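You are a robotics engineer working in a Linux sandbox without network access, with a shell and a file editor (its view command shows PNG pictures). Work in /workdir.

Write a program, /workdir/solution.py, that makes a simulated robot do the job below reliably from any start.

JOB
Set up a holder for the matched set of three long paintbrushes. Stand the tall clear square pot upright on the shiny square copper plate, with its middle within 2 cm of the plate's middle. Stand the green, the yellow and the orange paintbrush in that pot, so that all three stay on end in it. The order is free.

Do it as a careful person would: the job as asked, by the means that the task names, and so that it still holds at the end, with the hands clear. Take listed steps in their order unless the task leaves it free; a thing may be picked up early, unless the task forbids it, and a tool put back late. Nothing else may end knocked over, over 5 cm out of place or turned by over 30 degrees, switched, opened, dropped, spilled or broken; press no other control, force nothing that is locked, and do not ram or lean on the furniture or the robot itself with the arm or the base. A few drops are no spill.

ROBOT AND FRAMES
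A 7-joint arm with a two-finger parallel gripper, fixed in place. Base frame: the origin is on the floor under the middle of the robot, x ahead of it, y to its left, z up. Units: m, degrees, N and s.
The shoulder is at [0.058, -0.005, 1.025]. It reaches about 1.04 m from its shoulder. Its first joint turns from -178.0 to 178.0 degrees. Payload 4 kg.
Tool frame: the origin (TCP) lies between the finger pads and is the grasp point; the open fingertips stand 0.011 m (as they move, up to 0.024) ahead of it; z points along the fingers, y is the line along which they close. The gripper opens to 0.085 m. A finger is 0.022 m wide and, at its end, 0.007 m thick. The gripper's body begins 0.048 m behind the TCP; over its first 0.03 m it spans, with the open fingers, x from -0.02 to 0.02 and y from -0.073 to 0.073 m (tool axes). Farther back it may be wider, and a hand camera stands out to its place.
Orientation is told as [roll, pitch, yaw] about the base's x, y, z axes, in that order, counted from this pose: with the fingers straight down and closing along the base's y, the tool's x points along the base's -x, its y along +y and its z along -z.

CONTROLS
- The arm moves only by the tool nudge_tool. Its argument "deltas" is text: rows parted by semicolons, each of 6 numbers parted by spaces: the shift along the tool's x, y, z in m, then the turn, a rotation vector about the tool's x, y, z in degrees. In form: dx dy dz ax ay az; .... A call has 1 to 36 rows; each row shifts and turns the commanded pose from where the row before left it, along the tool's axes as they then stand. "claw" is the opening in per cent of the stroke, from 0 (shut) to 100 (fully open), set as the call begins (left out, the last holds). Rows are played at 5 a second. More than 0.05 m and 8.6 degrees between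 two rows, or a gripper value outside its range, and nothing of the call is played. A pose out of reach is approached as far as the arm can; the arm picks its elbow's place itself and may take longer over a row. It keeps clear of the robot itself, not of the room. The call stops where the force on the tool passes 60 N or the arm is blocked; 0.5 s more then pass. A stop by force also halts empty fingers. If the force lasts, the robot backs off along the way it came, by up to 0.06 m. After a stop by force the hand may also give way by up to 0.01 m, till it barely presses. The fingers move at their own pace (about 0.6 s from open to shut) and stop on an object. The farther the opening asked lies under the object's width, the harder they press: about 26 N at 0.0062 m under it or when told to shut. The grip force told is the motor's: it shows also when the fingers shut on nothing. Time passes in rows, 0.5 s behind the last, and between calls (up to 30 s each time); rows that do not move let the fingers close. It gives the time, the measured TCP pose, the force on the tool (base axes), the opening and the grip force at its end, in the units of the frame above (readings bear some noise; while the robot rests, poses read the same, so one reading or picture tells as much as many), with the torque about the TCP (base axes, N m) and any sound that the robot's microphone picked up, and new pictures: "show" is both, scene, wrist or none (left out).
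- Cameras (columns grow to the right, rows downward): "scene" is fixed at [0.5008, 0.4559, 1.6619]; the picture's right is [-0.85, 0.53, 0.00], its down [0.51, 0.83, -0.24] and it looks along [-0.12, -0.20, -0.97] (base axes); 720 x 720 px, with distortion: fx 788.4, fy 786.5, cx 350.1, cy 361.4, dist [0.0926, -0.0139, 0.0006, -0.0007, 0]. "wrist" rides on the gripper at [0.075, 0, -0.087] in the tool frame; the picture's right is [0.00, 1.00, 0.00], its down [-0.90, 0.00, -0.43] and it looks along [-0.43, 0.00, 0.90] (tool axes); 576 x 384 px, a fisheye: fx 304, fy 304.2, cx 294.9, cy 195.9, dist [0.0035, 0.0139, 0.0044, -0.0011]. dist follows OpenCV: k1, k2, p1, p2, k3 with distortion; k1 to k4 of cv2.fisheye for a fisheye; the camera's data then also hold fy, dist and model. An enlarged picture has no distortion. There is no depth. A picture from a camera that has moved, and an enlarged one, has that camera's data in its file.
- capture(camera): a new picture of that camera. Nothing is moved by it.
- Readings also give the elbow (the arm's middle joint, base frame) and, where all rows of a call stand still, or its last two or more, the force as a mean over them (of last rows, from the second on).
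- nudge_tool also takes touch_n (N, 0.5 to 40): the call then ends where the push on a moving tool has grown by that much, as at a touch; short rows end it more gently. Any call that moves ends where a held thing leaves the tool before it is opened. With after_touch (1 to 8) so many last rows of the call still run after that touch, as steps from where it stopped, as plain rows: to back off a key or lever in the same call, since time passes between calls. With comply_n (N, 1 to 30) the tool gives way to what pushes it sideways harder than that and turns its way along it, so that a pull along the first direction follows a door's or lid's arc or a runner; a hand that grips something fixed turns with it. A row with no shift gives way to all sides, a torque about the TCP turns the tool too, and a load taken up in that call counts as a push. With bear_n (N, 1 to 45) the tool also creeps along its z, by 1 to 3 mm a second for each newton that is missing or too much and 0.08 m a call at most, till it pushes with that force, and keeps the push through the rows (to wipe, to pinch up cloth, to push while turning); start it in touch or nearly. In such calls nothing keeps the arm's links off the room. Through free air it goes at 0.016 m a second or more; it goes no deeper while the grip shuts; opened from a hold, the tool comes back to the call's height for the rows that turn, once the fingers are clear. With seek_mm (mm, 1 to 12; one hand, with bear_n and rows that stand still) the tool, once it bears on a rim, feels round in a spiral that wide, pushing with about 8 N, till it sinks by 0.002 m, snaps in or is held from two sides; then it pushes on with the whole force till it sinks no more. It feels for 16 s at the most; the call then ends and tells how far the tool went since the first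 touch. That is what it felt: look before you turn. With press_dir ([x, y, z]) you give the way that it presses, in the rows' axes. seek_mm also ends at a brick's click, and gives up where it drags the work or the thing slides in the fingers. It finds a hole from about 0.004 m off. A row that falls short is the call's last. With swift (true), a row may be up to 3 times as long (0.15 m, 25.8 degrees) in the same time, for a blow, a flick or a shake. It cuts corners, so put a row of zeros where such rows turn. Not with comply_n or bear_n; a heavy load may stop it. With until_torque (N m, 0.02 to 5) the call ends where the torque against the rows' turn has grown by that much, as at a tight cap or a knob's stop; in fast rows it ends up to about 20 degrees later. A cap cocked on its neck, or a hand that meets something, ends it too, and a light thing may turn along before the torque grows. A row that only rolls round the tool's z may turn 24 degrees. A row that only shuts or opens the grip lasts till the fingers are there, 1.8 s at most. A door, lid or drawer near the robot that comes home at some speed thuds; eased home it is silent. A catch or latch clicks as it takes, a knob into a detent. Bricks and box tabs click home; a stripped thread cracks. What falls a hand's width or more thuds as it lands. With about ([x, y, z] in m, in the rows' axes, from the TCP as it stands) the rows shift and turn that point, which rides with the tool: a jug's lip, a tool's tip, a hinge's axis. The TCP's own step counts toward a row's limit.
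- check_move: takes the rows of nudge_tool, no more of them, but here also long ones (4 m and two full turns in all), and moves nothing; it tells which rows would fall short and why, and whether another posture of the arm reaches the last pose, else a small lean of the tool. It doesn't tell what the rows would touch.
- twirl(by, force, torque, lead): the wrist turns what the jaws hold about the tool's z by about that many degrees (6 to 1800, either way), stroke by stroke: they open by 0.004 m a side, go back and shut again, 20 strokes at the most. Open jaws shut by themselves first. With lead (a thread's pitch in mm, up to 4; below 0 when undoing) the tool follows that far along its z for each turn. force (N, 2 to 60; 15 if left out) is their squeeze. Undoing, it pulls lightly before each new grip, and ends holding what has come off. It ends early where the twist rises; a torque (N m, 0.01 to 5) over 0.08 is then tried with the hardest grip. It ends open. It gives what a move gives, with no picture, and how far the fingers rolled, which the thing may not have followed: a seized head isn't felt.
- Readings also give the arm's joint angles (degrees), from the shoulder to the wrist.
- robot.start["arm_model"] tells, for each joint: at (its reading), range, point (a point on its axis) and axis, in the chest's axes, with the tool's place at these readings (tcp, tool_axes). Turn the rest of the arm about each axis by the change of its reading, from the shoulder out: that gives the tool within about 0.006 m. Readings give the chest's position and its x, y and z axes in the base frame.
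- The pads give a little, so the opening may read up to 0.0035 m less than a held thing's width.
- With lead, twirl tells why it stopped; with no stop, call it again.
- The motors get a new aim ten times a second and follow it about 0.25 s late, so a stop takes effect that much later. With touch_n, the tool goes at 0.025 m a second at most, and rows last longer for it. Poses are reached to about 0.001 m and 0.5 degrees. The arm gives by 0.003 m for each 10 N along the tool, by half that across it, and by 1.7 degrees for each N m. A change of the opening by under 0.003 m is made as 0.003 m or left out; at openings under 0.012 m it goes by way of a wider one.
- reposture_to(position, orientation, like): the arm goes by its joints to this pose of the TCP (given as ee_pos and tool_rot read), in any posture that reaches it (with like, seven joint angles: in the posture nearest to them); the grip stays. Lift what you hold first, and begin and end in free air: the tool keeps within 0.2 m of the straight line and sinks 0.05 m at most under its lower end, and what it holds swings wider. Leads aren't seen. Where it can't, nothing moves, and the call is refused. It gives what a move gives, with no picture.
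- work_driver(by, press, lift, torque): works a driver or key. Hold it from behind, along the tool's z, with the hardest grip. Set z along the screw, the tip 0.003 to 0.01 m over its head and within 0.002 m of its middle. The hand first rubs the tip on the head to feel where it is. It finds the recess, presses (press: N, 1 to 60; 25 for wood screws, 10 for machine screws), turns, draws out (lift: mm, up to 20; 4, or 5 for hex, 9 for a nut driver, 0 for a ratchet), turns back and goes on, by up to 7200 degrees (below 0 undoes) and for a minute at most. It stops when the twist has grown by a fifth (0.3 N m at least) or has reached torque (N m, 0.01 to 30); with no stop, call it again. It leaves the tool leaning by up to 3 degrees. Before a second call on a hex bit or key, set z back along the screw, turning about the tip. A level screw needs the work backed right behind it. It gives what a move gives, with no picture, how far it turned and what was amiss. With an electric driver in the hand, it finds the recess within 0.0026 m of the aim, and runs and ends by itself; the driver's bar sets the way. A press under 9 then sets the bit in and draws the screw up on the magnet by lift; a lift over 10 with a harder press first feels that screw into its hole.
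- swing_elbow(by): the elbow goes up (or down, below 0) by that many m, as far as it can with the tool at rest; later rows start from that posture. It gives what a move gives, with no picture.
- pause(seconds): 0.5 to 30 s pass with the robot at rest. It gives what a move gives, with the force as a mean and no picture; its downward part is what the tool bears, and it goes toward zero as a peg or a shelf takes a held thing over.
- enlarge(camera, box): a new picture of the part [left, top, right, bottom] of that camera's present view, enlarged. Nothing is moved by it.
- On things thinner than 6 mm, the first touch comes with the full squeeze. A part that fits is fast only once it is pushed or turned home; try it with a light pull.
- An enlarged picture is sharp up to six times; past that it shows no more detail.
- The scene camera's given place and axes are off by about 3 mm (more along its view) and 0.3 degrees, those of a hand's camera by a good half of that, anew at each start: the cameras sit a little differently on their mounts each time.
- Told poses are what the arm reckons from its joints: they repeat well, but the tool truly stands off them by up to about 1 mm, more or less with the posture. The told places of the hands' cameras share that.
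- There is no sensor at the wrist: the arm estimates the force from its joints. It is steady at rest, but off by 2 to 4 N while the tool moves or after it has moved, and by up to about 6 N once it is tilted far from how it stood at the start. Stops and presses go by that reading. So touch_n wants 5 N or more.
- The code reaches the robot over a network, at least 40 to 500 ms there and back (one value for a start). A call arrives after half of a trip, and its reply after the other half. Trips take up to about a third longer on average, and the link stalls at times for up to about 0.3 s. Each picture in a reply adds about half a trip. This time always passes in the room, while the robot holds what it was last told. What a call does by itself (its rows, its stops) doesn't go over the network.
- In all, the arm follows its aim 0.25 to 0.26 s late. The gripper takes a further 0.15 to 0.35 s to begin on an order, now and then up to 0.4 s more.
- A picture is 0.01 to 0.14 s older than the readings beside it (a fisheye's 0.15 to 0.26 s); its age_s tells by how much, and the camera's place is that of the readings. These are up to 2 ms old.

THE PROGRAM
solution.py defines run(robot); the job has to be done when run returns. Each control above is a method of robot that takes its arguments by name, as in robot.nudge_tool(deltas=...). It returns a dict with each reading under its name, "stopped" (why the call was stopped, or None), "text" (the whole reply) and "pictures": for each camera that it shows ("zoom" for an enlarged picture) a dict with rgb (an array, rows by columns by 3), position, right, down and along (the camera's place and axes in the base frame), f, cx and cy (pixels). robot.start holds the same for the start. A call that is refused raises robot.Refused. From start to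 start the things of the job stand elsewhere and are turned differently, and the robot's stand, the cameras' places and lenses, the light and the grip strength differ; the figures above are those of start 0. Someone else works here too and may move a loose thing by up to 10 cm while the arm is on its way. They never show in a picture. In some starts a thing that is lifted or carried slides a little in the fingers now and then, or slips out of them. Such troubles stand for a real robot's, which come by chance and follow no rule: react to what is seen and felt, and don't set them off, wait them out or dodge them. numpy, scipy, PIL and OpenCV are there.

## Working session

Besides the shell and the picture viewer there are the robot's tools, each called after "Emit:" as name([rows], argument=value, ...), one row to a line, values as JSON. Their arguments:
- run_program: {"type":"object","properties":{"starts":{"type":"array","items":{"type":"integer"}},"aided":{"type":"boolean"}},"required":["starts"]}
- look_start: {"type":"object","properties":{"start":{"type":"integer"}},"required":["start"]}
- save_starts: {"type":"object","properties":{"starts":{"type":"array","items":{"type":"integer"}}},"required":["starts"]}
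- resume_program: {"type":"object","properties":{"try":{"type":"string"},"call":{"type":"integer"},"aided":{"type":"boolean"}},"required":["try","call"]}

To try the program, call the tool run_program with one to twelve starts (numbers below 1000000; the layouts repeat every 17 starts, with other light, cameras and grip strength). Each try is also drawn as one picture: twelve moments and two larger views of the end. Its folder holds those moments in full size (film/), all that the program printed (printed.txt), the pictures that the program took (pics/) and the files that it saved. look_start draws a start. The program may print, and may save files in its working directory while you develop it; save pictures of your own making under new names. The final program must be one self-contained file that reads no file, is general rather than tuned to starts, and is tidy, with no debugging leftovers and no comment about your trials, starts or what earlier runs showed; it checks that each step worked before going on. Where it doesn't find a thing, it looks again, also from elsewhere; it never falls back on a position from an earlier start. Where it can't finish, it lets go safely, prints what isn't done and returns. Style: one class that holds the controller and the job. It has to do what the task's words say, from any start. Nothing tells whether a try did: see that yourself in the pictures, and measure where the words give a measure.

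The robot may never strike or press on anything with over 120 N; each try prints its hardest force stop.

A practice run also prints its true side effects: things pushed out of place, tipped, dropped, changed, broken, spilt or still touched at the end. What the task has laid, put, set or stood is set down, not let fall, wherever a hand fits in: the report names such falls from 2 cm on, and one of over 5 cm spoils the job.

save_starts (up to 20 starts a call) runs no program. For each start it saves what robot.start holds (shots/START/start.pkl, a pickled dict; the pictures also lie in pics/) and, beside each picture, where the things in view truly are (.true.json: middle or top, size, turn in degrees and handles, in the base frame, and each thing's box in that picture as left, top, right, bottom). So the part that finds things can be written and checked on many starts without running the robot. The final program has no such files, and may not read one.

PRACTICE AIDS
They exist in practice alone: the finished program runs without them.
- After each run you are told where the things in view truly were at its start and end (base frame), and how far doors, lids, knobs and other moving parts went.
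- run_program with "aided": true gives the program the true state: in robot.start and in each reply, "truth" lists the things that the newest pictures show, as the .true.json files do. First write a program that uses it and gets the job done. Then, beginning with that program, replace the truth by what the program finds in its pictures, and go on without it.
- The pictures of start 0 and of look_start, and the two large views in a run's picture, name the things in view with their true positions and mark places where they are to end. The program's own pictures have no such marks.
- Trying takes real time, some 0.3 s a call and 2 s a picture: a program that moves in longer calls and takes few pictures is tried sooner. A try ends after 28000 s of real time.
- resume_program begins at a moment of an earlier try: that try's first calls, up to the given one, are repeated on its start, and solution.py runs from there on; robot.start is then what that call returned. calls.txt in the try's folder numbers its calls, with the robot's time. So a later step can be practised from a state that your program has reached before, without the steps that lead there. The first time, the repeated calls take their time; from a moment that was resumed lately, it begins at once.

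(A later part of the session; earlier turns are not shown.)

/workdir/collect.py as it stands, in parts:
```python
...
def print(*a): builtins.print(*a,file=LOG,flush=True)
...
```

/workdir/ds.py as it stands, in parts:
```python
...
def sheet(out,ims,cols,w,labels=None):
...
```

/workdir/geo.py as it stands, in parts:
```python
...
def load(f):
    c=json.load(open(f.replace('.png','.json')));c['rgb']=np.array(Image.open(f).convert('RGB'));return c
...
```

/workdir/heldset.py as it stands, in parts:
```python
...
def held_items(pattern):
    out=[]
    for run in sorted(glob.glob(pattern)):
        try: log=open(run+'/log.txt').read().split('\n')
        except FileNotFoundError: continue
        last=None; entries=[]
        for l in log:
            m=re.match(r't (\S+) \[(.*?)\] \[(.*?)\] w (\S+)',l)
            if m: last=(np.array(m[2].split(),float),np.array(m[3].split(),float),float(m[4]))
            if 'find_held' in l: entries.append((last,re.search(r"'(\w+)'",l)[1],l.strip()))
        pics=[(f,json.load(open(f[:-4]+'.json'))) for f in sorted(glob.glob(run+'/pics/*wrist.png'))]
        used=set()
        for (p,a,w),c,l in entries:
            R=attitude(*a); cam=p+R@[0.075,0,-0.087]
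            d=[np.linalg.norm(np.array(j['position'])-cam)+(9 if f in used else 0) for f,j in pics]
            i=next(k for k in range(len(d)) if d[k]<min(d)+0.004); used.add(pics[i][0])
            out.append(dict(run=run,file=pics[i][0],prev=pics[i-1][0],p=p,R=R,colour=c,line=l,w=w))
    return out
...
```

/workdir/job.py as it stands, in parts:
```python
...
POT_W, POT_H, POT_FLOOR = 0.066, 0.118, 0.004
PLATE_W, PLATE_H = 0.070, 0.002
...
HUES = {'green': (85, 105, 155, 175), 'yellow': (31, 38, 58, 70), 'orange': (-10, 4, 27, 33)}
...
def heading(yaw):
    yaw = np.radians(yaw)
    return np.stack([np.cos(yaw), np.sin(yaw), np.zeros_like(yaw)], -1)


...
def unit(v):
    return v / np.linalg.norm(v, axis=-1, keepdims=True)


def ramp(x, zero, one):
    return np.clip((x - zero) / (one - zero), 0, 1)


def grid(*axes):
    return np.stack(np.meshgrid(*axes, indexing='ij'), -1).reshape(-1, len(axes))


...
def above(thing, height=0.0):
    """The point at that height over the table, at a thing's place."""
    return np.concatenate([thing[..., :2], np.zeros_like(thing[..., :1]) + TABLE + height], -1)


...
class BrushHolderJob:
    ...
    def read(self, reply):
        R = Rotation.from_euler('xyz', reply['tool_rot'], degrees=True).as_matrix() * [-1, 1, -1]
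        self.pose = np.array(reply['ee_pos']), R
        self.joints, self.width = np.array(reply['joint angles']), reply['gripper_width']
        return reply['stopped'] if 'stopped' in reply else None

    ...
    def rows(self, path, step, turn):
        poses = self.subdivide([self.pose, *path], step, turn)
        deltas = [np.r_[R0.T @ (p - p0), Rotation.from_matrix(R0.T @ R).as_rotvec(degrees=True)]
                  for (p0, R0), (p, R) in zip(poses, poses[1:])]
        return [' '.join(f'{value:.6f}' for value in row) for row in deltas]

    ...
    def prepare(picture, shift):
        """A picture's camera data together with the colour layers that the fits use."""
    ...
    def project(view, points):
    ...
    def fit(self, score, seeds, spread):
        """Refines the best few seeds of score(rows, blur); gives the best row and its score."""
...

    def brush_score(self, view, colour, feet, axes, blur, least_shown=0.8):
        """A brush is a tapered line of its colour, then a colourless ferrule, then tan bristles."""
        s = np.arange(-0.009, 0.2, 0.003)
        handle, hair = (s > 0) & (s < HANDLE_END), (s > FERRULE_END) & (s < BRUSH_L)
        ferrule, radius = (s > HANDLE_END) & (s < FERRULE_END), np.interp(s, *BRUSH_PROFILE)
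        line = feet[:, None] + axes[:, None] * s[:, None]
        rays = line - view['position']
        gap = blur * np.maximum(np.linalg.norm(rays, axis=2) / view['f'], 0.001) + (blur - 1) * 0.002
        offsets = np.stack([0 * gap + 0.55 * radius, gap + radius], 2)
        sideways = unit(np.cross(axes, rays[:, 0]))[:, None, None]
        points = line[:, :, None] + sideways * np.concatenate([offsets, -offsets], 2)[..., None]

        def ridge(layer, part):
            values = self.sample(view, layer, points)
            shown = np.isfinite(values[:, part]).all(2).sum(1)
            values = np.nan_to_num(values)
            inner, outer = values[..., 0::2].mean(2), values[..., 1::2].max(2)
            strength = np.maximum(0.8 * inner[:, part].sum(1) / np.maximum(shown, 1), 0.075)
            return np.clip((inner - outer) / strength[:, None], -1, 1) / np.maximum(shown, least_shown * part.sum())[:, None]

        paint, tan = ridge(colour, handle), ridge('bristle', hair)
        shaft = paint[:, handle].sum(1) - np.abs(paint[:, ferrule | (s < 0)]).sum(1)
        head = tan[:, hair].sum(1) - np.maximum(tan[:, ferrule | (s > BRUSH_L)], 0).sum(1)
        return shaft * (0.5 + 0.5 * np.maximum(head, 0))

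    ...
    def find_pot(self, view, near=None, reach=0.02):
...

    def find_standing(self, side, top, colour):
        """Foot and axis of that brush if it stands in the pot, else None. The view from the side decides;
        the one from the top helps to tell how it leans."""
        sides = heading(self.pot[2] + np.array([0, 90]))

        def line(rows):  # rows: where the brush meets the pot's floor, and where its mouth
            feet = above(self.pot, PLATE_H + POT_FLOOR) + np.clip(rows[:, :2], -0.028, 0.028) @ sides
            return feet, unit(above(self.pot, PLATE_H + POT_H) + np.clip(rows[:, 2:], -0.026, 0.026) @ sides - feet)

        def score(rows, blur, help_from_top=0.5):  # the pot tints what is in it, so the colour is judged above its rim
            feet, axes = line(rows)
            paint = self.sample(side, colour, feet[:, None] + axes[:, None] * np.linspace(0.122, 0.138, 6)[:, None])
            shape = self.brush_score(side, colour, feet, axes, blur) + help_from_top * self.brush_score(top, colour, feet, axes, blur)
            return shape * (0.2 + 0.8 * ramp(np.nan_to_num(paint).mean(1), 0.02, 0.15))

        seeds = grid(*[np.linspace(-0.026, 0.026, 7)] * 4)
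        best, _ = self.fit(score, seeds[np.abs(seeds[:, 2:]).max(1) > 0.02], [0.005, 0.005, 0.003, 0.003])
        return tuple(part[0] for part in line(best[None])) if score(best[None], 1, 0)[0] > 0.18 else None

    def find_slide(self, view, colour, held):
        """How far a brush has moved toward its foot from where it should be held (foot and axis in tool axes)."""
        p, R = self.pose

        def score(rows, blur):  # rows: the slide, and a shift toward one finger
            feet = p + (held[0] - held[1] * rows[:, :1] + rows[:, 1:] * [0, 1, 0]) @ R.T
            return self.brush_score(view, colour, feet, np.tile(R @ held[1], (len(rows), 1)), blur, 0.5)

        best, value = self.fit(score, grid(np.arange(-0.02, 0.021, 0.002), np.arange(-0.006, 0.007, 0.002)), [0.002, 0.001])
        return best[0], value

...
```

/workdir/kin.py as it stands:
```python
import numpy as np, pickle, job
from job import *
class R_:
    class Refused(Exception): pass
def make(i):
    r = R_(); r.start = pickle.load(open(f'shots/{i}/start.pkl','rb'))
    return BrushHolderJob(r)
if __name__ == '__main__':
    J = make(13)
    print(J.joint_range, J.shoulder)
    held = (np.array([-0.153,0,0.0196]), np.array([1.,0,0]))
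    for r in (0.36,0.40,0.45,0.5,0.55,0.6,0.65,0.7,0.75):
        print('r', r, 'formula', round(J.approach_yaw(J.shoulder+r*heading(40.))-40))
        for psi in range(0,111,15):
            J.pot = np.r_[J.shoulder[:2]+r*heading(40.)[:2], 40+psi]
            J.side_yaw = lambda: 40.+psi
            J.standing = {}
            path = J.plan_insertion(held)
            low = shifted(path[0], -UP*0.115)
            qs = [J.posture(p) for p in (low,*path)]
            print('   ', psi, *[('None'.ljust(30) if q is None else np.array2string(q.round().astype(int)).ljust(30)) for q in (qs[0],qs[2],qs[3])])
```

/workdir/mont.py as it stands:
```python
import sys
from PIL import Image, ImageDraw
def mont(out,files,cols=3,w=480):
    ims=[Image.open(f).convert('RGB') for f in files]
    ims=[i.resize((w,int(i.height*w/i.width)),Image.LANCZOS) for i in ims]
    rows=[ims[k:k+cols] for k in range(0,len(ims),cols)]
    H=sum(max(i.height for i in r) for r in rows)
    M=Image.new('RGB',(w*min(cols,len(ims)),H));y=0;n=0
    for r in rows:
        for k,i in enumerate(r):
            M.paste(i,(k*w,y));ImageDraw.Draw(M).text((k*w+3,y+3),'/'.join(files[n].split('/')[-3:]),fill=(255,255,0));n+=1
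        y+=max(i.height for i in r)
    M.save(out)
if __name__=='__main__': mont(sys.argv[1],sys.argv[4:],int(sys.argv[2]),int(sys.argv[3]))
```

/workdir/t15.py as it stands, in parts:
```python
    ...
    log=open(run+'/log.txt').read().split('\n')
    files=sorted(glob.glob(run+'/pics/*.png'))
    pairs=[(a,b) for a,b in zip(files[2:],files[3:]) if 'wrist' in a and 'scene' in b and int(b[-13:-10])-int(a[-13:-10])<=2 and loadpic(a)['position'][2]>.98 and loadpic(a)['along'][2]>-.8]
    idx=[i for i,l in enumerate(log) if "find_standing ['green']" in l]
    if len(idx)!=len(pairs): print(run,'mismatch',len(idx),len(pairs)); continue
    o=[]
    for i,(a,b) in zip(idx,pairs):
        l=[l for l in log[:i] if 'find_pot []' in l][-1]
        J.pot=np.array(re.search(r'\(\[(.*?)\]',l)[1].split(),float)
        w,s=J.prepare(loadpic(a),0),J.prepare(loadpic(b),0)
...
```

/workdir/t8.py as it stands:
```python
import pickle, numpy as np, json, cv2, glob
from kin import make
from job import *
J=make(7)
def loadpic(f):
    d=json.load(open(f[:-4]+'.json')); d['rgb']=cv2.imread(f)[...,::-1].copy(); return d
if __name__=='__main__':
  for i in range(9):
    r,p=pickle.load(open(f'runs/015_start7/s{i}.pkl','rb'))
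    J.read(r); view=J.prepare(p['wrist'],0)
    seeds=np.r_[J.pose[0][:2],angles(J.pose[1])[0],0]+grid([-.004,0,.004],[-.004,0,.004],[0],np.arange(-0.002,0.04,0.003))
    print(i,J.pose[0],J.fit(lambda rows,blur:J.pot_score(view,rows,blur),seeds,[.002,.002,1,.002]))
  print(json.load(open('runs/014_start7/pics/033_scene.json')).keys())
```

View /workdir/v/low.png

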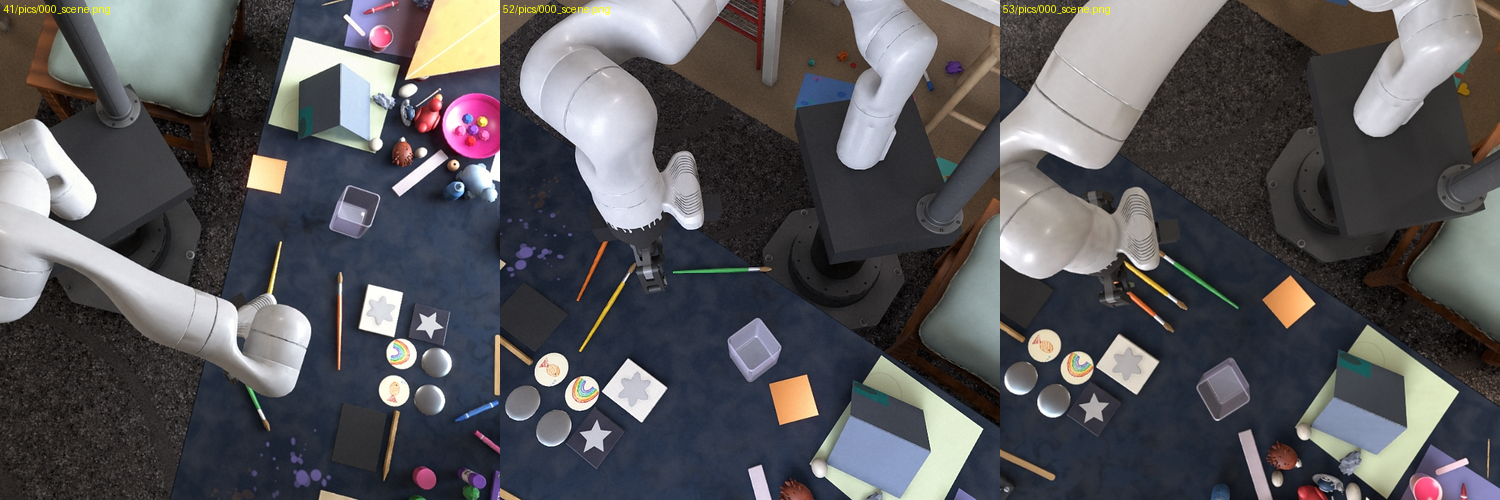

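```bash
cd /workdir && cat > t18.py <<'EOF'
# collect inspection pairs
from heldset import *
from kin import make
import pickle,sys
J=make(0); out=[]
for run in sorted(glob.glob('runs/01[2-9]_start*')+glob.glob('runs/0[2-9]?_start*')):
    try: log=open(run+'/log.txt').read().split('\n')
    except FileNotFoundError: continue
    files=sorted(glob.glob(run+'/pics/*.png'))
    pairs=[(a,b) for a,b in zip(files[2:],files[3:]) if 'wrist' in a and 'scene' in b and int(b[-13:-10])-int(a[-13:-10])<=2 and loadpic(a)['position'][2]>.98 and loadpic(a)['along'][2]>-.8]
    idx=[i for i,l in enumerate(log) if "find_standing ['green']" in l]
    if len(idx)!=len(pairs): print(run,'mismatch',len(idx),len(pairs)); continue
    for i,(a,b) in zip(idx,pairs):
        l=[l for l in log[:i] if 'find_pot []' in l][-1]
        J.pot=np.array(re.search(r'\(\[(.*?)\]',l)[1].split(),float)
        s=J.prepare(loadpic(b),0)
        ps,sc=J.find_pot(s,J.pot)
        out.append(dict(run=run,w=a,s=b,pot=J.pot.copy(),shift=np.r_[J.pot[:2]-ps[:2],0] if sc>.5 else np.zeros(3)))
pickle.dump(out,open('pairs.pkl','wb')); print(len(out))
import ds
ims=[]
for o in out:
    p=loadpic(o['w']); c=J.project(J.prepare(p,0),above(o['pot'],0.11)[None])[0].astype(int)
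    ims.append(np.pad(p['rgb'],((200,200),(200,200),(0,0)))[c[1]+200-150:c[1]+200+90,c[0]+200-80:c[0]+200+80])
ds.sheet('v/pairs.png',ims,13,150,['%d '%i+o['run'][6:].replace('start','') for i,o in enumerate(out)])
EOF
python3 t18.py; cat ds.py | head -30
```

```text
57
import pickle,glob,numpy as np,cv2
from PIL import Image, ImageDraw
def hd(a): a=np.radians(a); return np.array([np.cos(a),np.sin(a),0])
def files(tag,run='011_start*'): return sorted(glob.glob(f'/workdir/runs/{run}/d*_{tag}.pkl'))
def get(f): return pickle.load(open(f,'rb'))
def sheet(out,ims,cols,w,labels=None):
    ims=[Image.fromarray(i) for i in ims]
    ims=[i.resize((w,int(i.height*w/i.width)),Image.LANCZOS) for i in ims]
    rows=[ims[k:k+cols] for k in range(0,len(ims),cols)]
    M=Image.new('RGB',(w*min(cols,len(ims)),sum(max(i.height for i in r) for r in rows)));y=0;n=0
    for r in rows:
        for k,i in enumerate(r):
            M.paste(i,(k*w,y))
            if labels: ImageDraw.Draw(M).text((k*w+3,y+3),labels[n],fill=(255,255,0))
            n+=1
        y+=max(i.height for i in r)
    M.save(out)
def name(f): return f.split('/')[-2].split('_')[1]+'/'+f.split('/')[-1][:-4]
def truth(d):
    o={'b':[]}
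    for t in d['all']:
        if t['name']=='clear brush pot': o['pot']=np.r_[t['centre'][:2],t['yaw']]
        if t['name']=='copper plate': o['plate']=np.r_[t['centre'][:2],t['yaw']]
        if t['name']=='paintbrush' and t['size'][0]>.18: o['b'].append(t)
    return o
```

View /workdir/v/pairs.png

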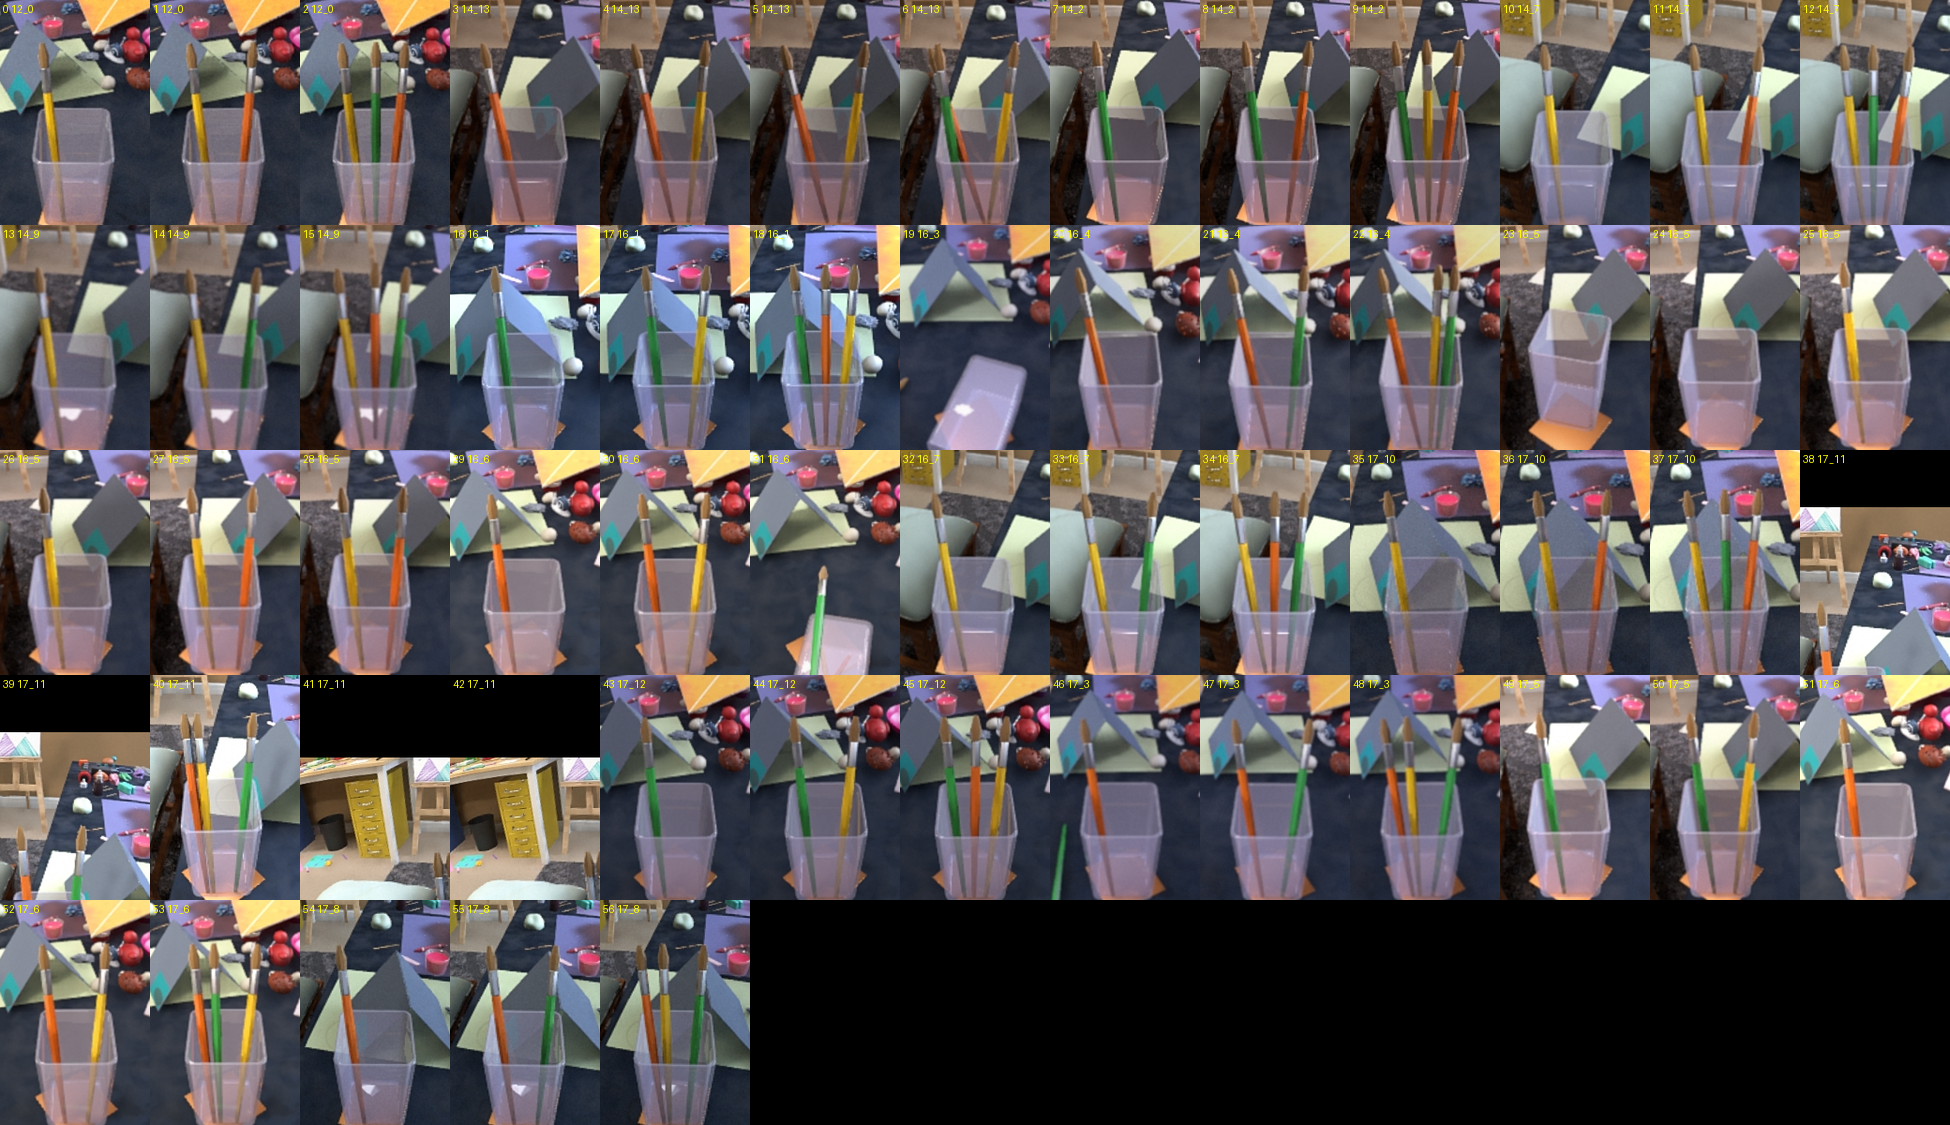

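```bash
cd /workdir && grep -E "find_pot |find_plate|SETBACK|find_standing|tint" runs/017_start11/log.txt | cut -c1-150
```

```text
    find_pot [] ([ 0.4718  0.5036 65.5719], 0.8832) 1.1s
    find_plate [] ([0.2678 0.4142 0.6306], 0.8727) 0.3s
    tint [] 0.066625744 0.0s
    find_plate [] ([0.2607 0.4206 0.8228], 0.9442) 0.1s
    find_pot [] ([ 0.4679  0.5077 65.4196], 0.8338) 0.1s
    find_pot [0.012] ([ 0.4678  0.5056 65.7935], 0.6891) 0.1s
    find_pot [] ([ 0.2586  0.4199 53.3724], 0.8721) 0.1s
    find_pot [] ([ 0.263   0.4175 52.9144], 0.5130) 0.1s
    find_pot [] ([ 0.263   0.4174 52.9511], 0.5132) 0.1s
    find_pot [] ([ 0.2629  0.4174 52.9799], 0.5122) 1.1s
    find_pot [] ([0.2646 0.4158 2.0148], 0.2873) 0.1s
    find_pot [] ([ 0.0931  0.7272 50.4253], 0.3017) 1.2s
    find_pot [] ([ 0.26    0.4024 34.0936], 0.0244) 0.1s
    find_pot [] ([ 0.5599 -0.3029 60.4487], 0.2905) 0.7s
    find_pot [] ([ 0.2591  0.4195 53.5466], 0.3675) 0.1s
    find_pot [] ([ 0.1014  0.5813 42.2151], 0.3346) 1.4s
    find_plate [] ([0.268  0.4148 0.22  ], 0.8988) 0.3s
    find_pot [0.11] ([ 0.2539  0.4245 50.7495], 0.3110) 0.6s
    find_pot [0.004] ([ 0.2626  0.417  48.7263], 0.3841) 0.1s
    find_standing ['green'] None 0.4s
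    find_standing ['yellow'] None 0.4s
    find_standing ['orange'] ([0.2379 0.4125 0.726 ], [-0.0815  0.0211  0.9965]) 0.4s
    find_pot [] ([ 0.2628  0.4174 52.9189], 0.4888) 0.1s
    find_pot [] ([ 0.6088  0.4256 45.2059], 0.4629) 1.0s
    find_pot [] ([0.2642 0.4156 1.7598], 0.3253) 0.1s
    find_pot [] ([ 0.0935  0.7312 43.2531], 0.2897) 1.2s
    find_pot [] ([ 0.2638  0.3911 56.7914], 0.0339) 0.1s
    find_pot [] ([ 0.5621 -0.3114 51.4162], 0.2878) 0.6s
    find_pot [] ([ 0.2591  0.4188 55.7005], 0.2727) 0.1s
    find_pot [] ([ 0.1015  0.5817 42.2923], 0.3286) 1.4s
    find_plate [] ([0.2672 0.4144 1.5649], 0.8523) 0.3s
    find_pot [0.11] ([ 0.2108  0.38   48.4916], 0.3051) 0.5s
    find_pot [0.004] ([ 0.2626  0.4175 50.8893], 0.2755) 0.1s
    find_standing ['green'] ([0.2516 0.4491 0.726 ], [0.0235 0.002  0.9997]) 0.4s
    find_standing ['yellow'] None 0.4s
    find_standing ['orange'] ([0.2514 0.4053 0.726 ], [-0.1786  0.0738  0.9811]) 0.4s
    find_pot [] ([ 0.2632  0.4175 51.0134], 0.5648) 0.1s
    find_pot [] ([ 0.2632  0.4175 51.0609], 0.5648) 1.1s
    find_plate [] ([0.267  0.4141 2.1753], 0.8396) 0.3s
    find_pot [0.11] ([ 0.2499  0.427  50.0989], 0.3399) 0.6s
    find_pot [0.004] ([ 0.2623  0.4166 48.5752], 0.4109) 0.1s
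    find_standing ['green'] ([0.2537 0.4484 0.726 ], [0.0137 0.0053 0.9999]) 0.4s
    find_standing ['yellow'] ([0.2308 0.422  0.726 ], [-0.0023 -0.0308  0.9995]) 0.4s
    find_standing ['orange'] None 0.4s
    find_pot [] ([ 0.2627  0.4174 53.1   ], 0.5264) 0.1s
    find_pot [] ([ 0.2628  0.4174 53.1225], 0.5263) 1.0s
    find_pot [] ([0.2642 0.414  6.2718], 0.2715) 0.1s
    find_pot [] ([ 0.0937  0.7313 43.8131], 0.2883) 1.2s
    find_pot [] ([ 0.2645  0.3916 56.6748], 0.0434) 0.1s
    find_pot [] ([ 0.5602 -0.303  58.9985], 0.2965) 0.7s
    find_pot [] ([ 0.2595  0.4199 54.699 ], 0.3044) 0.1s
    find_pot [] ([-0.1472  0.4771 54.3194], 0.3242) 1.4s
    find_plate [] ([ 0.5961  0.4435 44.7322], 0.5921) 0.3s
    find_plate [0.06] ([0.2668 0.4142 1.8026], 0.7881) 0.1s
    tint [] -0.11252546 0.0s
    find_standing ['green'] ([0.2563 0.4454 0.726 ], [-0.0182  0.0354  0.9992]) 0.4s
    find_standing ['yellow'] ([0.2389 0.4161 0.726 ], [-0.0512  0.013   0.9986]) 0.4s
    find_standing ['orange'] None 0.4s
SETBACK the orange brush is not where it was seen
    find_pot [] ([ 0.2629  0.4174 53.2894], 0.5276) 0.1s
    find_pot [] ([ 0.2628  0.4174 53.1446], 0.5283) 1.0s
    find_pot [] ([0.2653 0.4168 0.417 ], 0.2634) 0.1s
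    find_pot [] ([ 0.0932  0.7271 50.4552], 0.3001) 1.1s
    find_pot [] ([ 0.2556  0.4019 47.6444], 0.0272) 0.1s
    find_pot [] ([ 0.5595 -0.3037 59.3522], 0.3024) 0.6s
    find_pot [] ([ 0.2371  0.443  26.7596], 0.2576) 0.1s
    find_pot [] ([-0.1467  0.476  51.7041], 0.3171) 1.4s
    find_plate [] ([ 0.5963  0.4431 44.2226], 0.5899) 0.3s
    find_plate [0.06] ([0.2669 0.4142 1.7375], 0.7877) 0.1s
    tint [] -0.112237245 0.0s
    find_standing ['green'] ([0.2556 0.4457 0.726 ], [-0.0101  0.0342  0.9994]) 0.4s
    find_standing ['yellow'] ([0.2407 0.4156 0.726 ], [-0.0813  0.0286  0.9963]) 0.4s
    find_standing ['orange'] None 0.4s
```

```bash
cd /workdir && ls runs/017_start11/pics/*.png | tr '\n' ' ' | sed 's#runs/017_start11/pics/##g'
```

```text
000_scene.png 000_wrist.png 005_scene.png 010_wrist.png 015_wrist.png 019_wrist.png 021_wrist.png 025_wrist.png 027_wrist.png 029_wrist.png 031_wrist.png 033_wrist.png 036_wrist.png 038_wrist.png 043_wrist.png 049_scene.png 054_wrist.png 059_wrist.png 064_wrist.png 070_wrist.png 077_wrist.png 079_wrist.png 086_scene.png 087_wrist.png 097_wrist.png 098_scene.png 103_scene.png 107_wrist.png 112_wrist.png 117_wrist.png 122_wrist.png 128_wrist.png 131_wrist.png 137_scene.png 138_wrist.png 147_wrist.png 148_scene.png 152_scene.png 157_wrist.png 163_wrist.png 165_wrist.png 172_scene.png 173_wrist.png 182_wrist.png 183_scene.png 187_scene.png 191_wrist.png 195_wrist.png 200_wrist.png 204_wrist.png 205_scene.png 211_wrist.png 215_scene.png 219_wrist.png 223_wrist.png 228_wrist.png 232_wrist.png 233_scene.png 
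```

```bash
cd /workdir/runs/017_start11/pics && python3 ../../../mont.py ../../../v/s11.png 3 620 049_scene.png 103_scene.png 187_scene.png 054_wrist.png 059_wrist.png 064_wrist.png
```

```text
(no output)
```

View /workdir/v/s11.png

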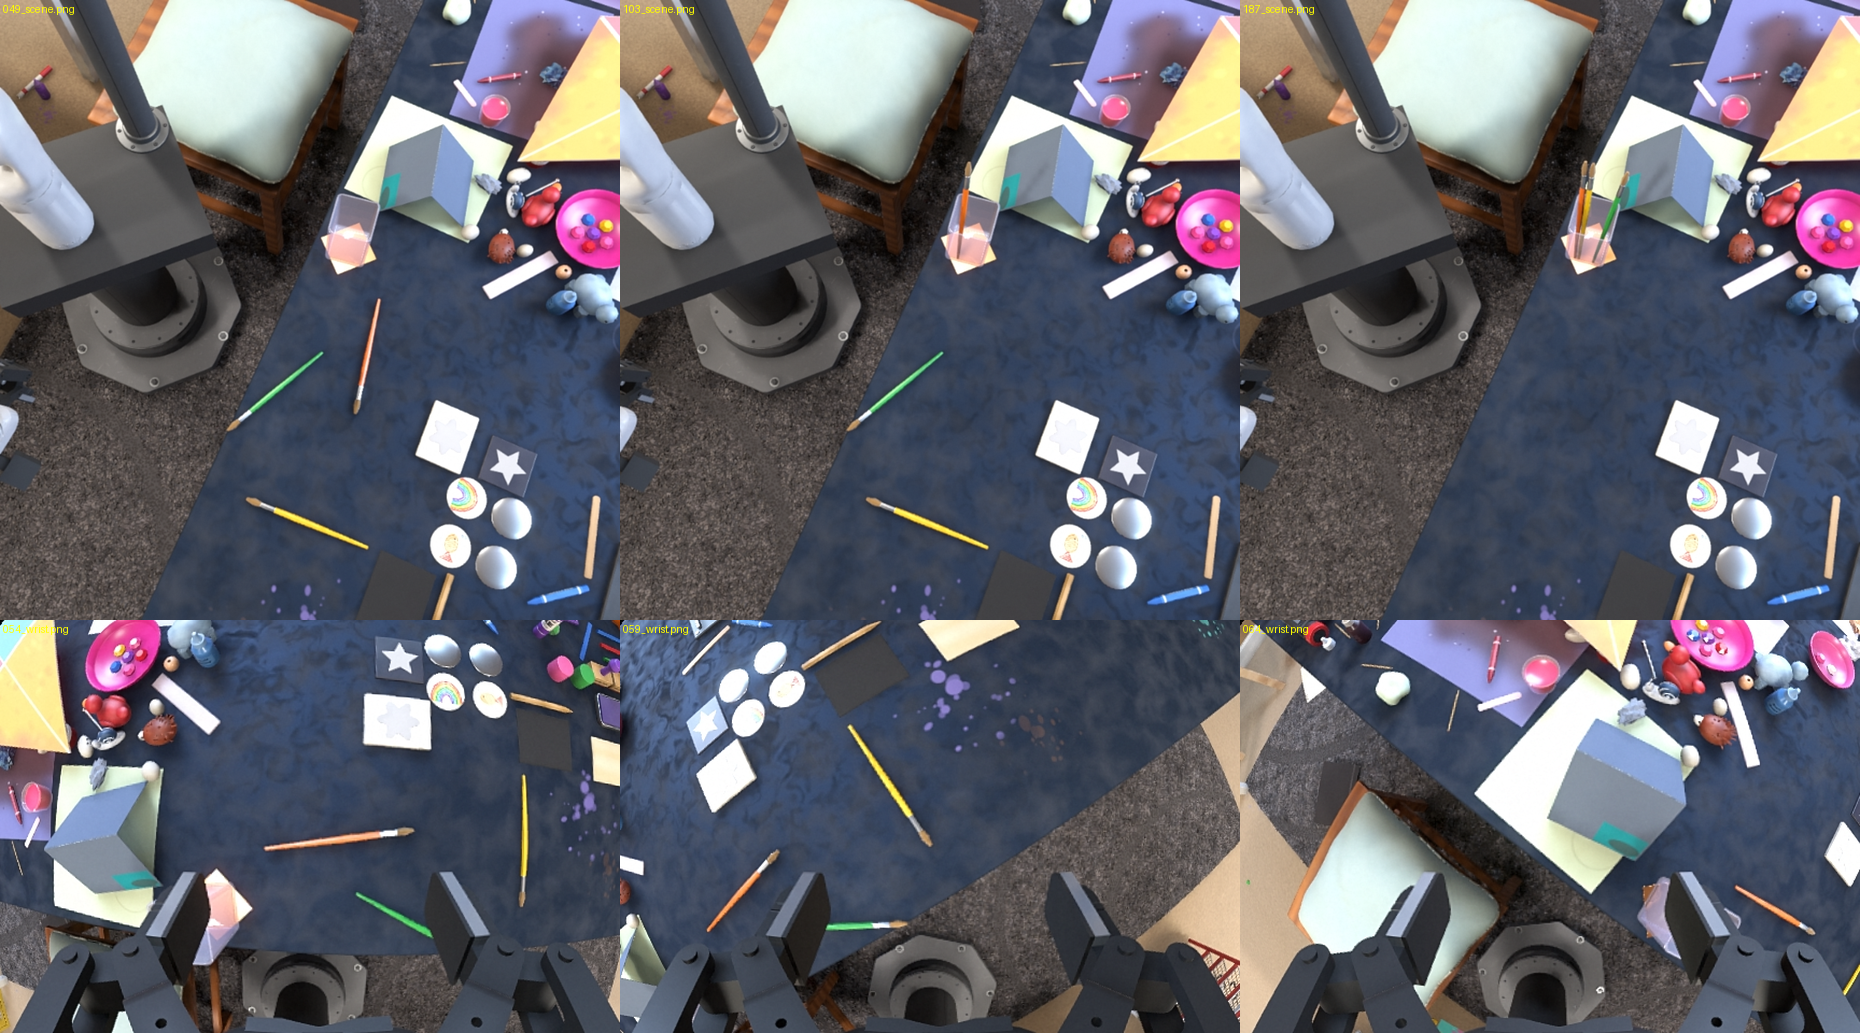

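```bash
cd /workdir && sed -i "s/l=\[l for l in log\[:i\] if 'find_pot \[\]' in l\]\[-1\]/l=[l for l in log[:i] if 'find_pot []' in l and float(re.search(r'\\\\], (\\\\S+)\\\\)',l)[1])>.48][-1]/" t18.py && grep -n "l=\[l" t18.py && python3 t18.py && python3 - <<'EOF'
s=open('/workdir/job.py').read()
s=s.replace('''    def brush_score(self, view, colour, feet, axes, blur, least_shown=0.8):
        """A brush is a tapered line of its colour, then a colourless ferrule, then tan bristles."""
        s = np.arange(-0.009, 0.2, 0.003)
''','''    def brush_score(self, view, colour, feet, axes, blur, least_shown=0.8, start=-0.009):
        """A brush is a tapered line of its colour, then a colourless ferrule, then tan bristles.
        It is judged from start on, counted from its foot."""
        s = np.arange(start, 0.2, 0.003)
''')
open('/workdir/job.py','w').write(s)
EOF
cat > t19.py <<'EOF'
from heldset import *
from kin import make
import pickle,sys
J=make(0)
L='Y YO YGO O OY OY GOY G GO GYO Y YO YGO Y YG YOG G GY GOY - O OG OYG - - Y Y YO YO O OY - Y YG YOG Y YO YGO O OG OYG OYG OYG G GY GOY O OG OYG G GY O OY OGY O OG OYG'.split()
P=pickle.load(open('pairs.pkl','rb'))
V=[(J.prepare(loadpic(o['w']),0),J.prepare(loadpic(o['s']),o['shift'])) for o in P]
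def fs(self,side,top,colour,start,wt):
    sides = heading(self.pot[2] + np.array([0, 90]))
    def line(rows):
        feet = above(self.pot, PLATE_H + POT_FLOOR) + np.clip(rows[:, :2], -0.028, 0.028) @ sides
        return feet, unit(above(self.pot, PLATE_H + POT_H) + np.clip(rows[:, 2:], -0.026, 0.026) @ sides - feet)
    def score(rows, blur, h=wt):
        feet, axes = line(rows)
        return self.brush_score(side, colour, feet, axes, blur,start=start) + h * self.brush_score(top, colour, feet, axes, blur,start=start)
    seeds = grid(*[np.linspace(-0.026, 0.026, 7)] * 4)
    best, _ = self.fit(score, seeds[np.abs(seeds[:, 2:]).max(1) > 0.02], [0.005, 0.005, 0.003, 0.003])
    f,a=line(best[None])
    return f[0],a[0],score(best[None],1,0)[0],score(best[None],1,1)[0]-score(best[None],1,0)[0]
for start in eval(sys.argv[1]):
    T=[];F=[]
    for i,(o,(w,s)) in enumerate(zip(P,V)):
        if i in (19,31): continue
        J.pot=o['pot']
        for c in HUES:
            f,a,sc,st=fs(J,w,s,c,start,0.5)
            (T if c[0].upper() in L[i] else F).append((round(float(sc),2),round(float(st),2),'%d%s'%(i,c[0]),round(float(np.degrees(np.arccos(a[2]))))))
    print(start,'true low',sorted(T)[:12]); print('  false high',sorted(F)[::-1][:12]); print('  leans',np.percentile([t[3] for t in T],[5,15,30,50,90]),'top',np.percentile([t[1] for t in T],[5,15,30,50,90]),flush=True)
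EOF
(python3 t19.py '[0.075,0.11]' > /tmp/a.txt & python3 t19.py '[0.09,0.1]' > /tmp/b.txt; wait); cat /tmp/a.txt /tmp/b.txt
```

```text
14:        l=[l for l in log[:i] if 'find_pot []' in l and float(re.search(r'\], (\S+)\)',l)[1])>.48][-1]
57
0.075 true low [(0.35, 0.28, '40o', 12), (0.42, 0.25, '6o', 15), (0.52, 0.68, '6y', 25), (0.53, 0.48, '6g', 13), (0.62, 0.18, '41o', 11), (0.62, 0.2, '42o', 12), (0.67, 0.66, '9y', 22), (0.68, -0.04, '28y', 2), (0.68, 0.09, '26y', 2), (0.69, 0.5, '33g', 25), (0.7, 0.12, '21g', 15), (0.7, 0.6, '32y', 24)]
  false high [(0.49, 0.11, '26o', 2), (0.49, 0.08, '25o', 2), (0.4, 0.0, '0o', 9), (0.31, 0.02, '35o', 24), (0.21, 0.27, '13o', 22), (0.18, 0.09, '14o', 10), (0.13, 0.35, '10o', 6), (0.12, 0.0, '54y', 15), (0.09, 0.0, '20y', 10), (0.06, 0.0, '4g', 3), (0.06, 0.0, '29y', 3), (0.05, 0.47, '32o', 12)]
  leans [ 3. 15. 19. 22. 26.] top [-0.4085  0.039   0.209   0.495   0.887 ]
0.11 true low [(0.32, 0.12, '40o', 10), (0.49, 0.51, '6g', 12), (0.54, 0.0, '6o', 9), (0.57, 0.1, '41o', 9), (0.59, 0.69, '9y', 21), (0.6, 0.45, '6y', 25), (0.62, 0.13, '42o', 10), (0.63, 0.48, '33g', 25), (0.64, 0.15, '27y', 3), (0.66, -0.03, '28y', 3), (0.66, 0.12, '25y', 3), (0.67, 0.6, '34g', 26)]
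  false high [(0.35, 0.25, '26o', 5), (0.32, 0.0, '55y', 2), (0.31, 0.21, '25o', 5), (0.26, 0.0, '54y', 1), (0.19, 0.0, '20y', 8), (0.17, 0.0, '35o', 18), (0.15, 0.29, '13o', 24), (0.15, 0.24, '14o', 25), (0.12, 0.0, '4g', 3), (0.11, 0.0, '27g', 5), (0.1, 0.0, '54g', 4), (0.1, 0.0, '29y', 1)]
  leans [ 3.  5. 18. 22. 25.] top [-0.327  0.109  0.209  0.425  0.857]
0.09 true low [(0.39, 0.17, '40o', 16), (0.41, 0.29, '6o', 23), (0.5, 0.47, '6g', 13), (0.53, 0.64, '6y', 25), (0.64, 0.16, '42o', 12), (0.66, -0.05, '28y', 3), (0.66, 0.13, '41o', 11), (0.68, 0.09, '26y', 2), (0.68, 0.16, '21g', 13), (0.68, 0.48, '33g', 25), (0.69, 0.06, '27y', 3), (0.69, 0.7, '9y', 22)]
  false high [(0.41, 0.09, '25o', 3), (0.37, 0.09, '26o', 1), (0.3, 0.08, '0o', 23), (0.26, -0.01, '35o', 14), (0.2, 0.26, '13o', 23), (0.18, 0.27, '14o', 25), (0.15, 0.0, '54y', 15), (0.11, 0.0, '20y', 10), (0.09, 0.18, '17o', 8), (0.07, 0.44, '49o', 7), (0.07, 0.0, '4g', 3), (0.07, 0.0, '29y', 3)]
  leans [ 3.3 16.  20.  23.5 26. ] top [-0.423   0.0545  0.218   0.48    0.887 ]
0.1 true low [(0.36, 0.14, '40o', 15), (0.41, 0.29, '6o', 22), (0.47, 0.5, '6g', 13), (0.58, 0.13, '41o', 10), (0.6, 0.67, '9y', 21), (0.61, 0.12, '42o', 9), (0.66, -0.05, '28y', 3), (0.66, 0.11, '26y', 3), (0.67, 0.09, '25y', 3), (0.67, 0.09, '27y', 3), (0.69, -0.09, '41y', 3), (0.7, 0.12, '42y', 4)]
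  false high [(0.39, 0.3, '26o', 4), (0.36, 0.2, '25o', 3), (0.22, 0.0, '54y', 1), (0.2, 0.3, '14o', 25), (0.19, 0.32, '13o', 24), (0.14, 0.0, '20y', 12), (0.12, 0.08, '35o', 21), (0.1, 0.0, '4g', 3), (0.08, 0.43, '49o', 7), (0.08, 0.0, '54g', 6), (0.07, 0.0, '5g', 11), (0.06, 0.26, '32o', 4)]
  leans [ 3.   6.9 17.  22.  25. ] top [-0.3795  0.08    0.178   0.4     0.827 ]
```

```bash
cd /workdir && cat > t20.py <<'EOF'
import sys; sys.argv=['','[]']
exec(open('t19.py').read())
import ds
ims=[];lab=[]
for i in (0,2,9,12,18,22,26,28,37,41,48,56):
    o=P[i]; w,s=V[i]; J.pot=o['pot']
    res={c:fs(J,w,s,c,0.09,0.5) for c in HUES if c[0].upper() in L[i]}
    for v,half,off in ((w,110,0.11),(s,55,0.12)):
        c=J.project(v,above(o['pot'],off)[None])[0]
        k=300/(2*half); M=np.array([[k,0,150-k*c[0]],[0,k,150-k*c[1]+(30 if v is w else 0)]])
        im=cv2.warpAffine(v['rgb'],M,(300,300),flags=cv2.INTER_CUBIC)
        for col,(f,a,sc,st) in res.items():
            for p in J.project(v,f+a*np.array([0,.09,.1445,.167,.19])[:,None]):
                q=M@np.r_[p,1]; cv2.circle(im,(int(q[0]),int(q[1])),2,(0,255,255),-1)
        ims.append(im); lab.append('%d '%i+' '.join('%s%.2f'%(c[0],r[2] if v is w else r[3]) for c,r in res.items()))
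ds.sheet('v/fs.png',ims,6,300,lab)
EOF
python3 t20.py
```

```text
(no output)
```

View /workdir/v/fs.png

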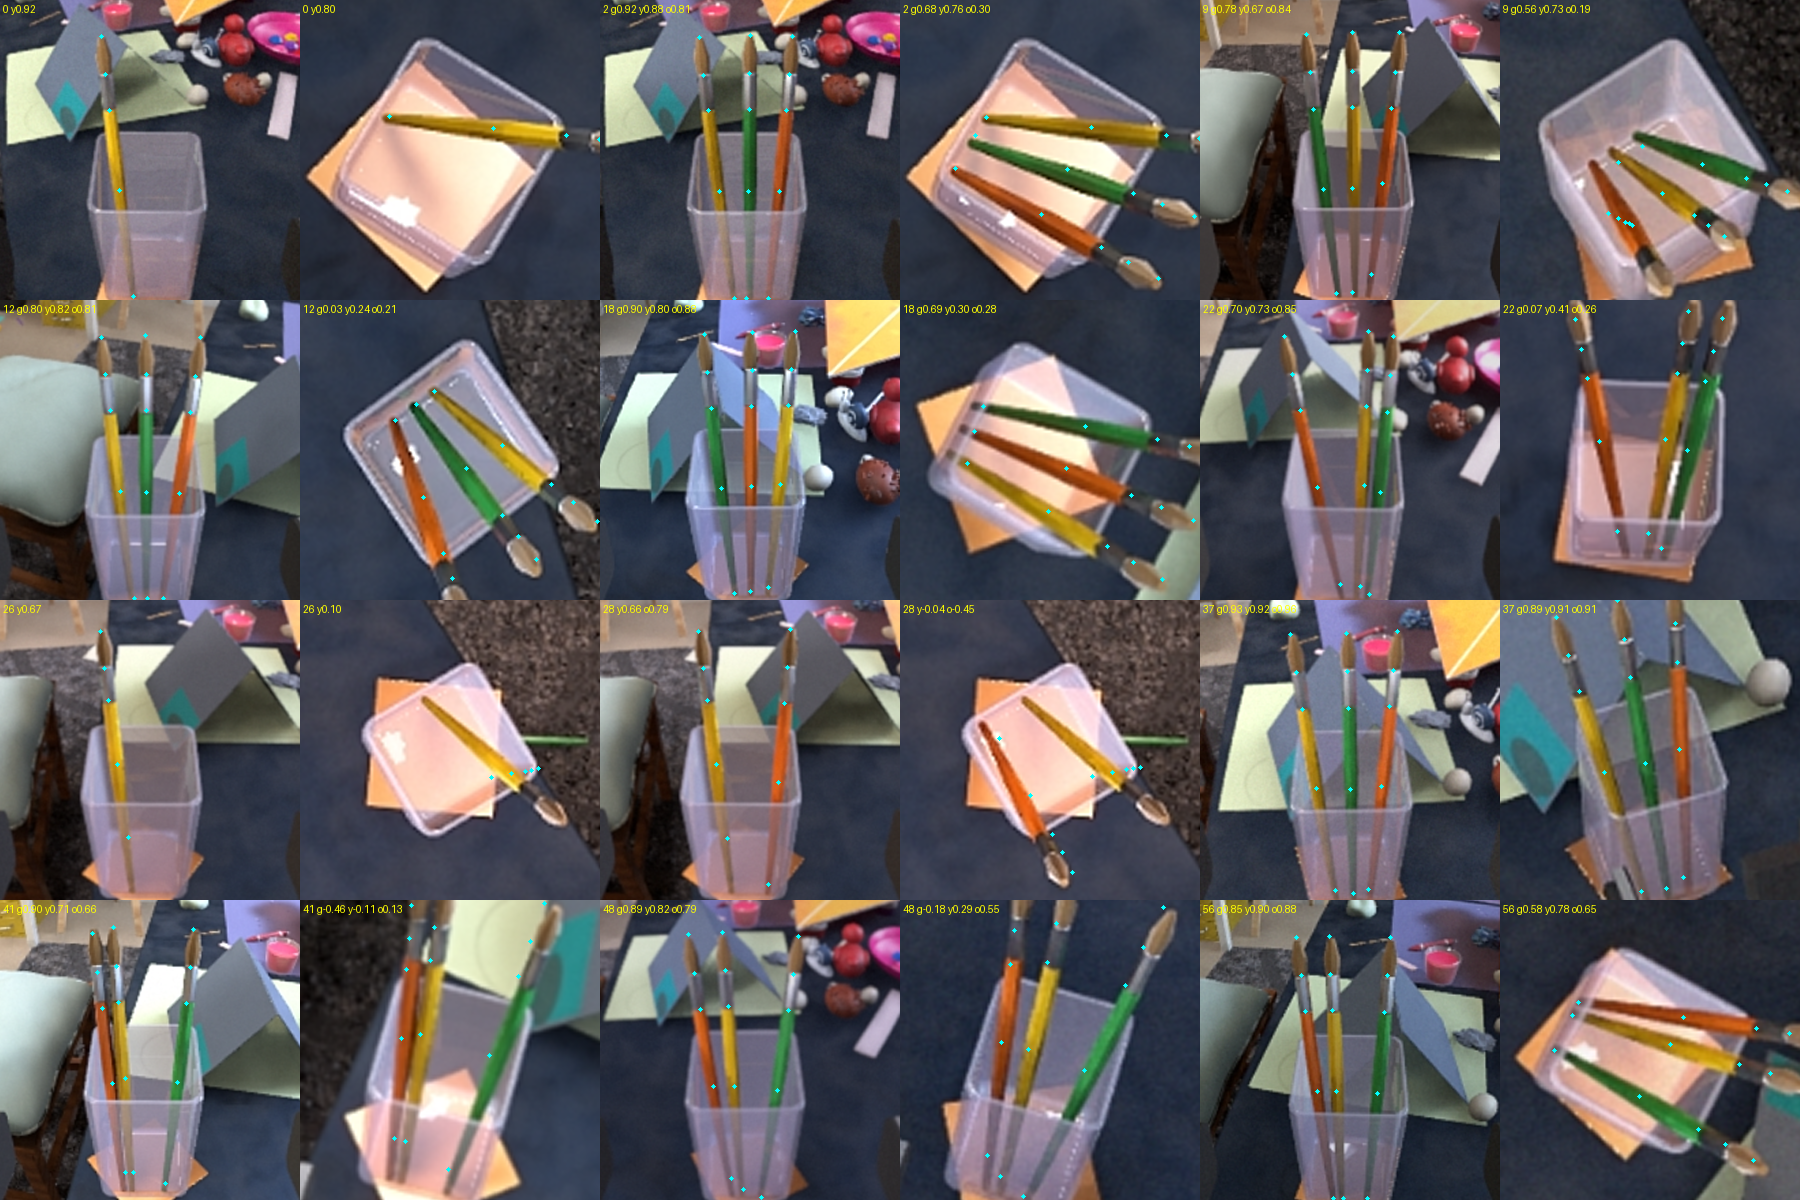

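```bash
cd /workdir && python3 - <<'EOF'
s=open('/workdir/job.py').read()
old=s[s.index("    def find_standing("):s.index("    def find_slide(")]
new='''    def find_standing(self, view, colour):
        """Foot and axis of that brush, as it leans across the pot, and its score. The pot's wall tints what is
        behind it, so only the upper half counts."""
        sides = heading(self.pot[2] + np.array([0, 90]))

        def line(rows):  # rows: where the brush meets the pot's floor, and where its mouth
            feet = above(self.pot, PLATE_H + POT_FLOOR) + np.clip(rows[:, :2], -0.028, 0.028) @ sides
            return feet, unit(above(self.pot, PLATE_H + POT_H) + np.clip(rows[:, 2:], -0.026, 0.026) @ sides - feet)

        def score(rows, blur):
            feet, axes = line(rows)
            return self.brush_score(view, colour, feet, axes, blur, start=0.09) * ramp(axes[:, 2], 1.1, 0.93)

        seeds = grid(*[np.linspace(-0.026, 0.026, 7)] * 2, *[np.linspace(-0.026, 0.026, 13)] * 2)
        best, value = self.fit(score, seeds[np.abs(seeds[:, 2:]).max(1) > 0.02], [0.005, 0.005, 0.003, 0.003])
        return tuple(part[0] for part in line(best[None])), value

'''
s=s.replace(old,new)
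open('/workdir/job.py','w').write(s)
EOF
cat > t21.py <<'EOF'
import sys; sys.argv=['','[]']
exec(open('t19.py').read())
T=[];F=[]
import ds
ims=[];lab=[]
for i,(o,(w,s)) in enumerate(zip(P,V)):
    if i in (19,31): continue
    J.pot=o['pot']; res={}
    for c in HUES:
        (f,a),sc=J.find_standing(w,c)
        (T if c[0].upper() in L[i] else F).append((round(float(sc),2),'%d%s'%(i,c[0]),round(float(np.degrees(np.arccos(a[2]))))))
        if c[0].upper() in L[i]: res[c]=(f,a,sc)
    if i in (2,6,9,12,15,18,22,26,28,34,37,40,41,45,48,50,53,56):
        v,half,off=s,70,0.12
        c=J.project(v,above(o['pot'],off)[None])[0]
        k=300/(2*half); M=np.array([[k,0,150-k*c[0]],[0,k,150-k*c[1]]])
        im=cv2.warpAffine(v['rgb'],M,(300,300),flags=cv2.INTER_CUBIC)
        for col,(f,a,sc) in res.items():
            for p in J.project(v,f+a*np.array([0,.09,.1445,.167,.19])[:,None]):
                q=M@np.r_[p,1]; cv2.circle(im,(int(q[0]),int(q[1])),2,(0,255,255),-1)
        ims.append(im); lab.append('%d '%i+' '.join('%s%.2f'%(c[0],r[2]) for c,r in res.items()))
print('true low',sorted(T)[:12]); print('  false high',sorted(F)[::-1][:12]); print('  leans',np.percentile([t[2] for t in T],[0,5,15,30,50,90]))
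ds.sheet('v/fs.png',ims,6,300,lab)
EOF
time python3 t21.py
```

```text
true low [(0.39, '40o', 19), (0.5, '41o', 15), (0.52, '42o', 20), (0.56, '6g', 23), (0.56, '6o', 20), (0.67, '26y', 22), (0.67, '28y', 22), (0.71, '20o', 18), (0.71, '25y', 21), (0.72, '46o', 17), (0.73, '27y', 22), (0.74, '47o', 20)]
  false high [(0.42, '25o', 26), (0.4, '26o', 26), (0.4, '0o', 22), (0.36, '50o', 18), (0.27, '35o', 24), (0.26, '14o', 23), (0.23, '44o', 22), (0.23, '13o', 25), (0.22, '33o', 25), (0.19, '55y', 22), (0.19, '32o', 26), (0.15, '54y', 20)]
  leans [15. 20. 21. 22. 22. 25.]
real	0m29.429s
user	0m28.311s
sys	0m1.897s
```

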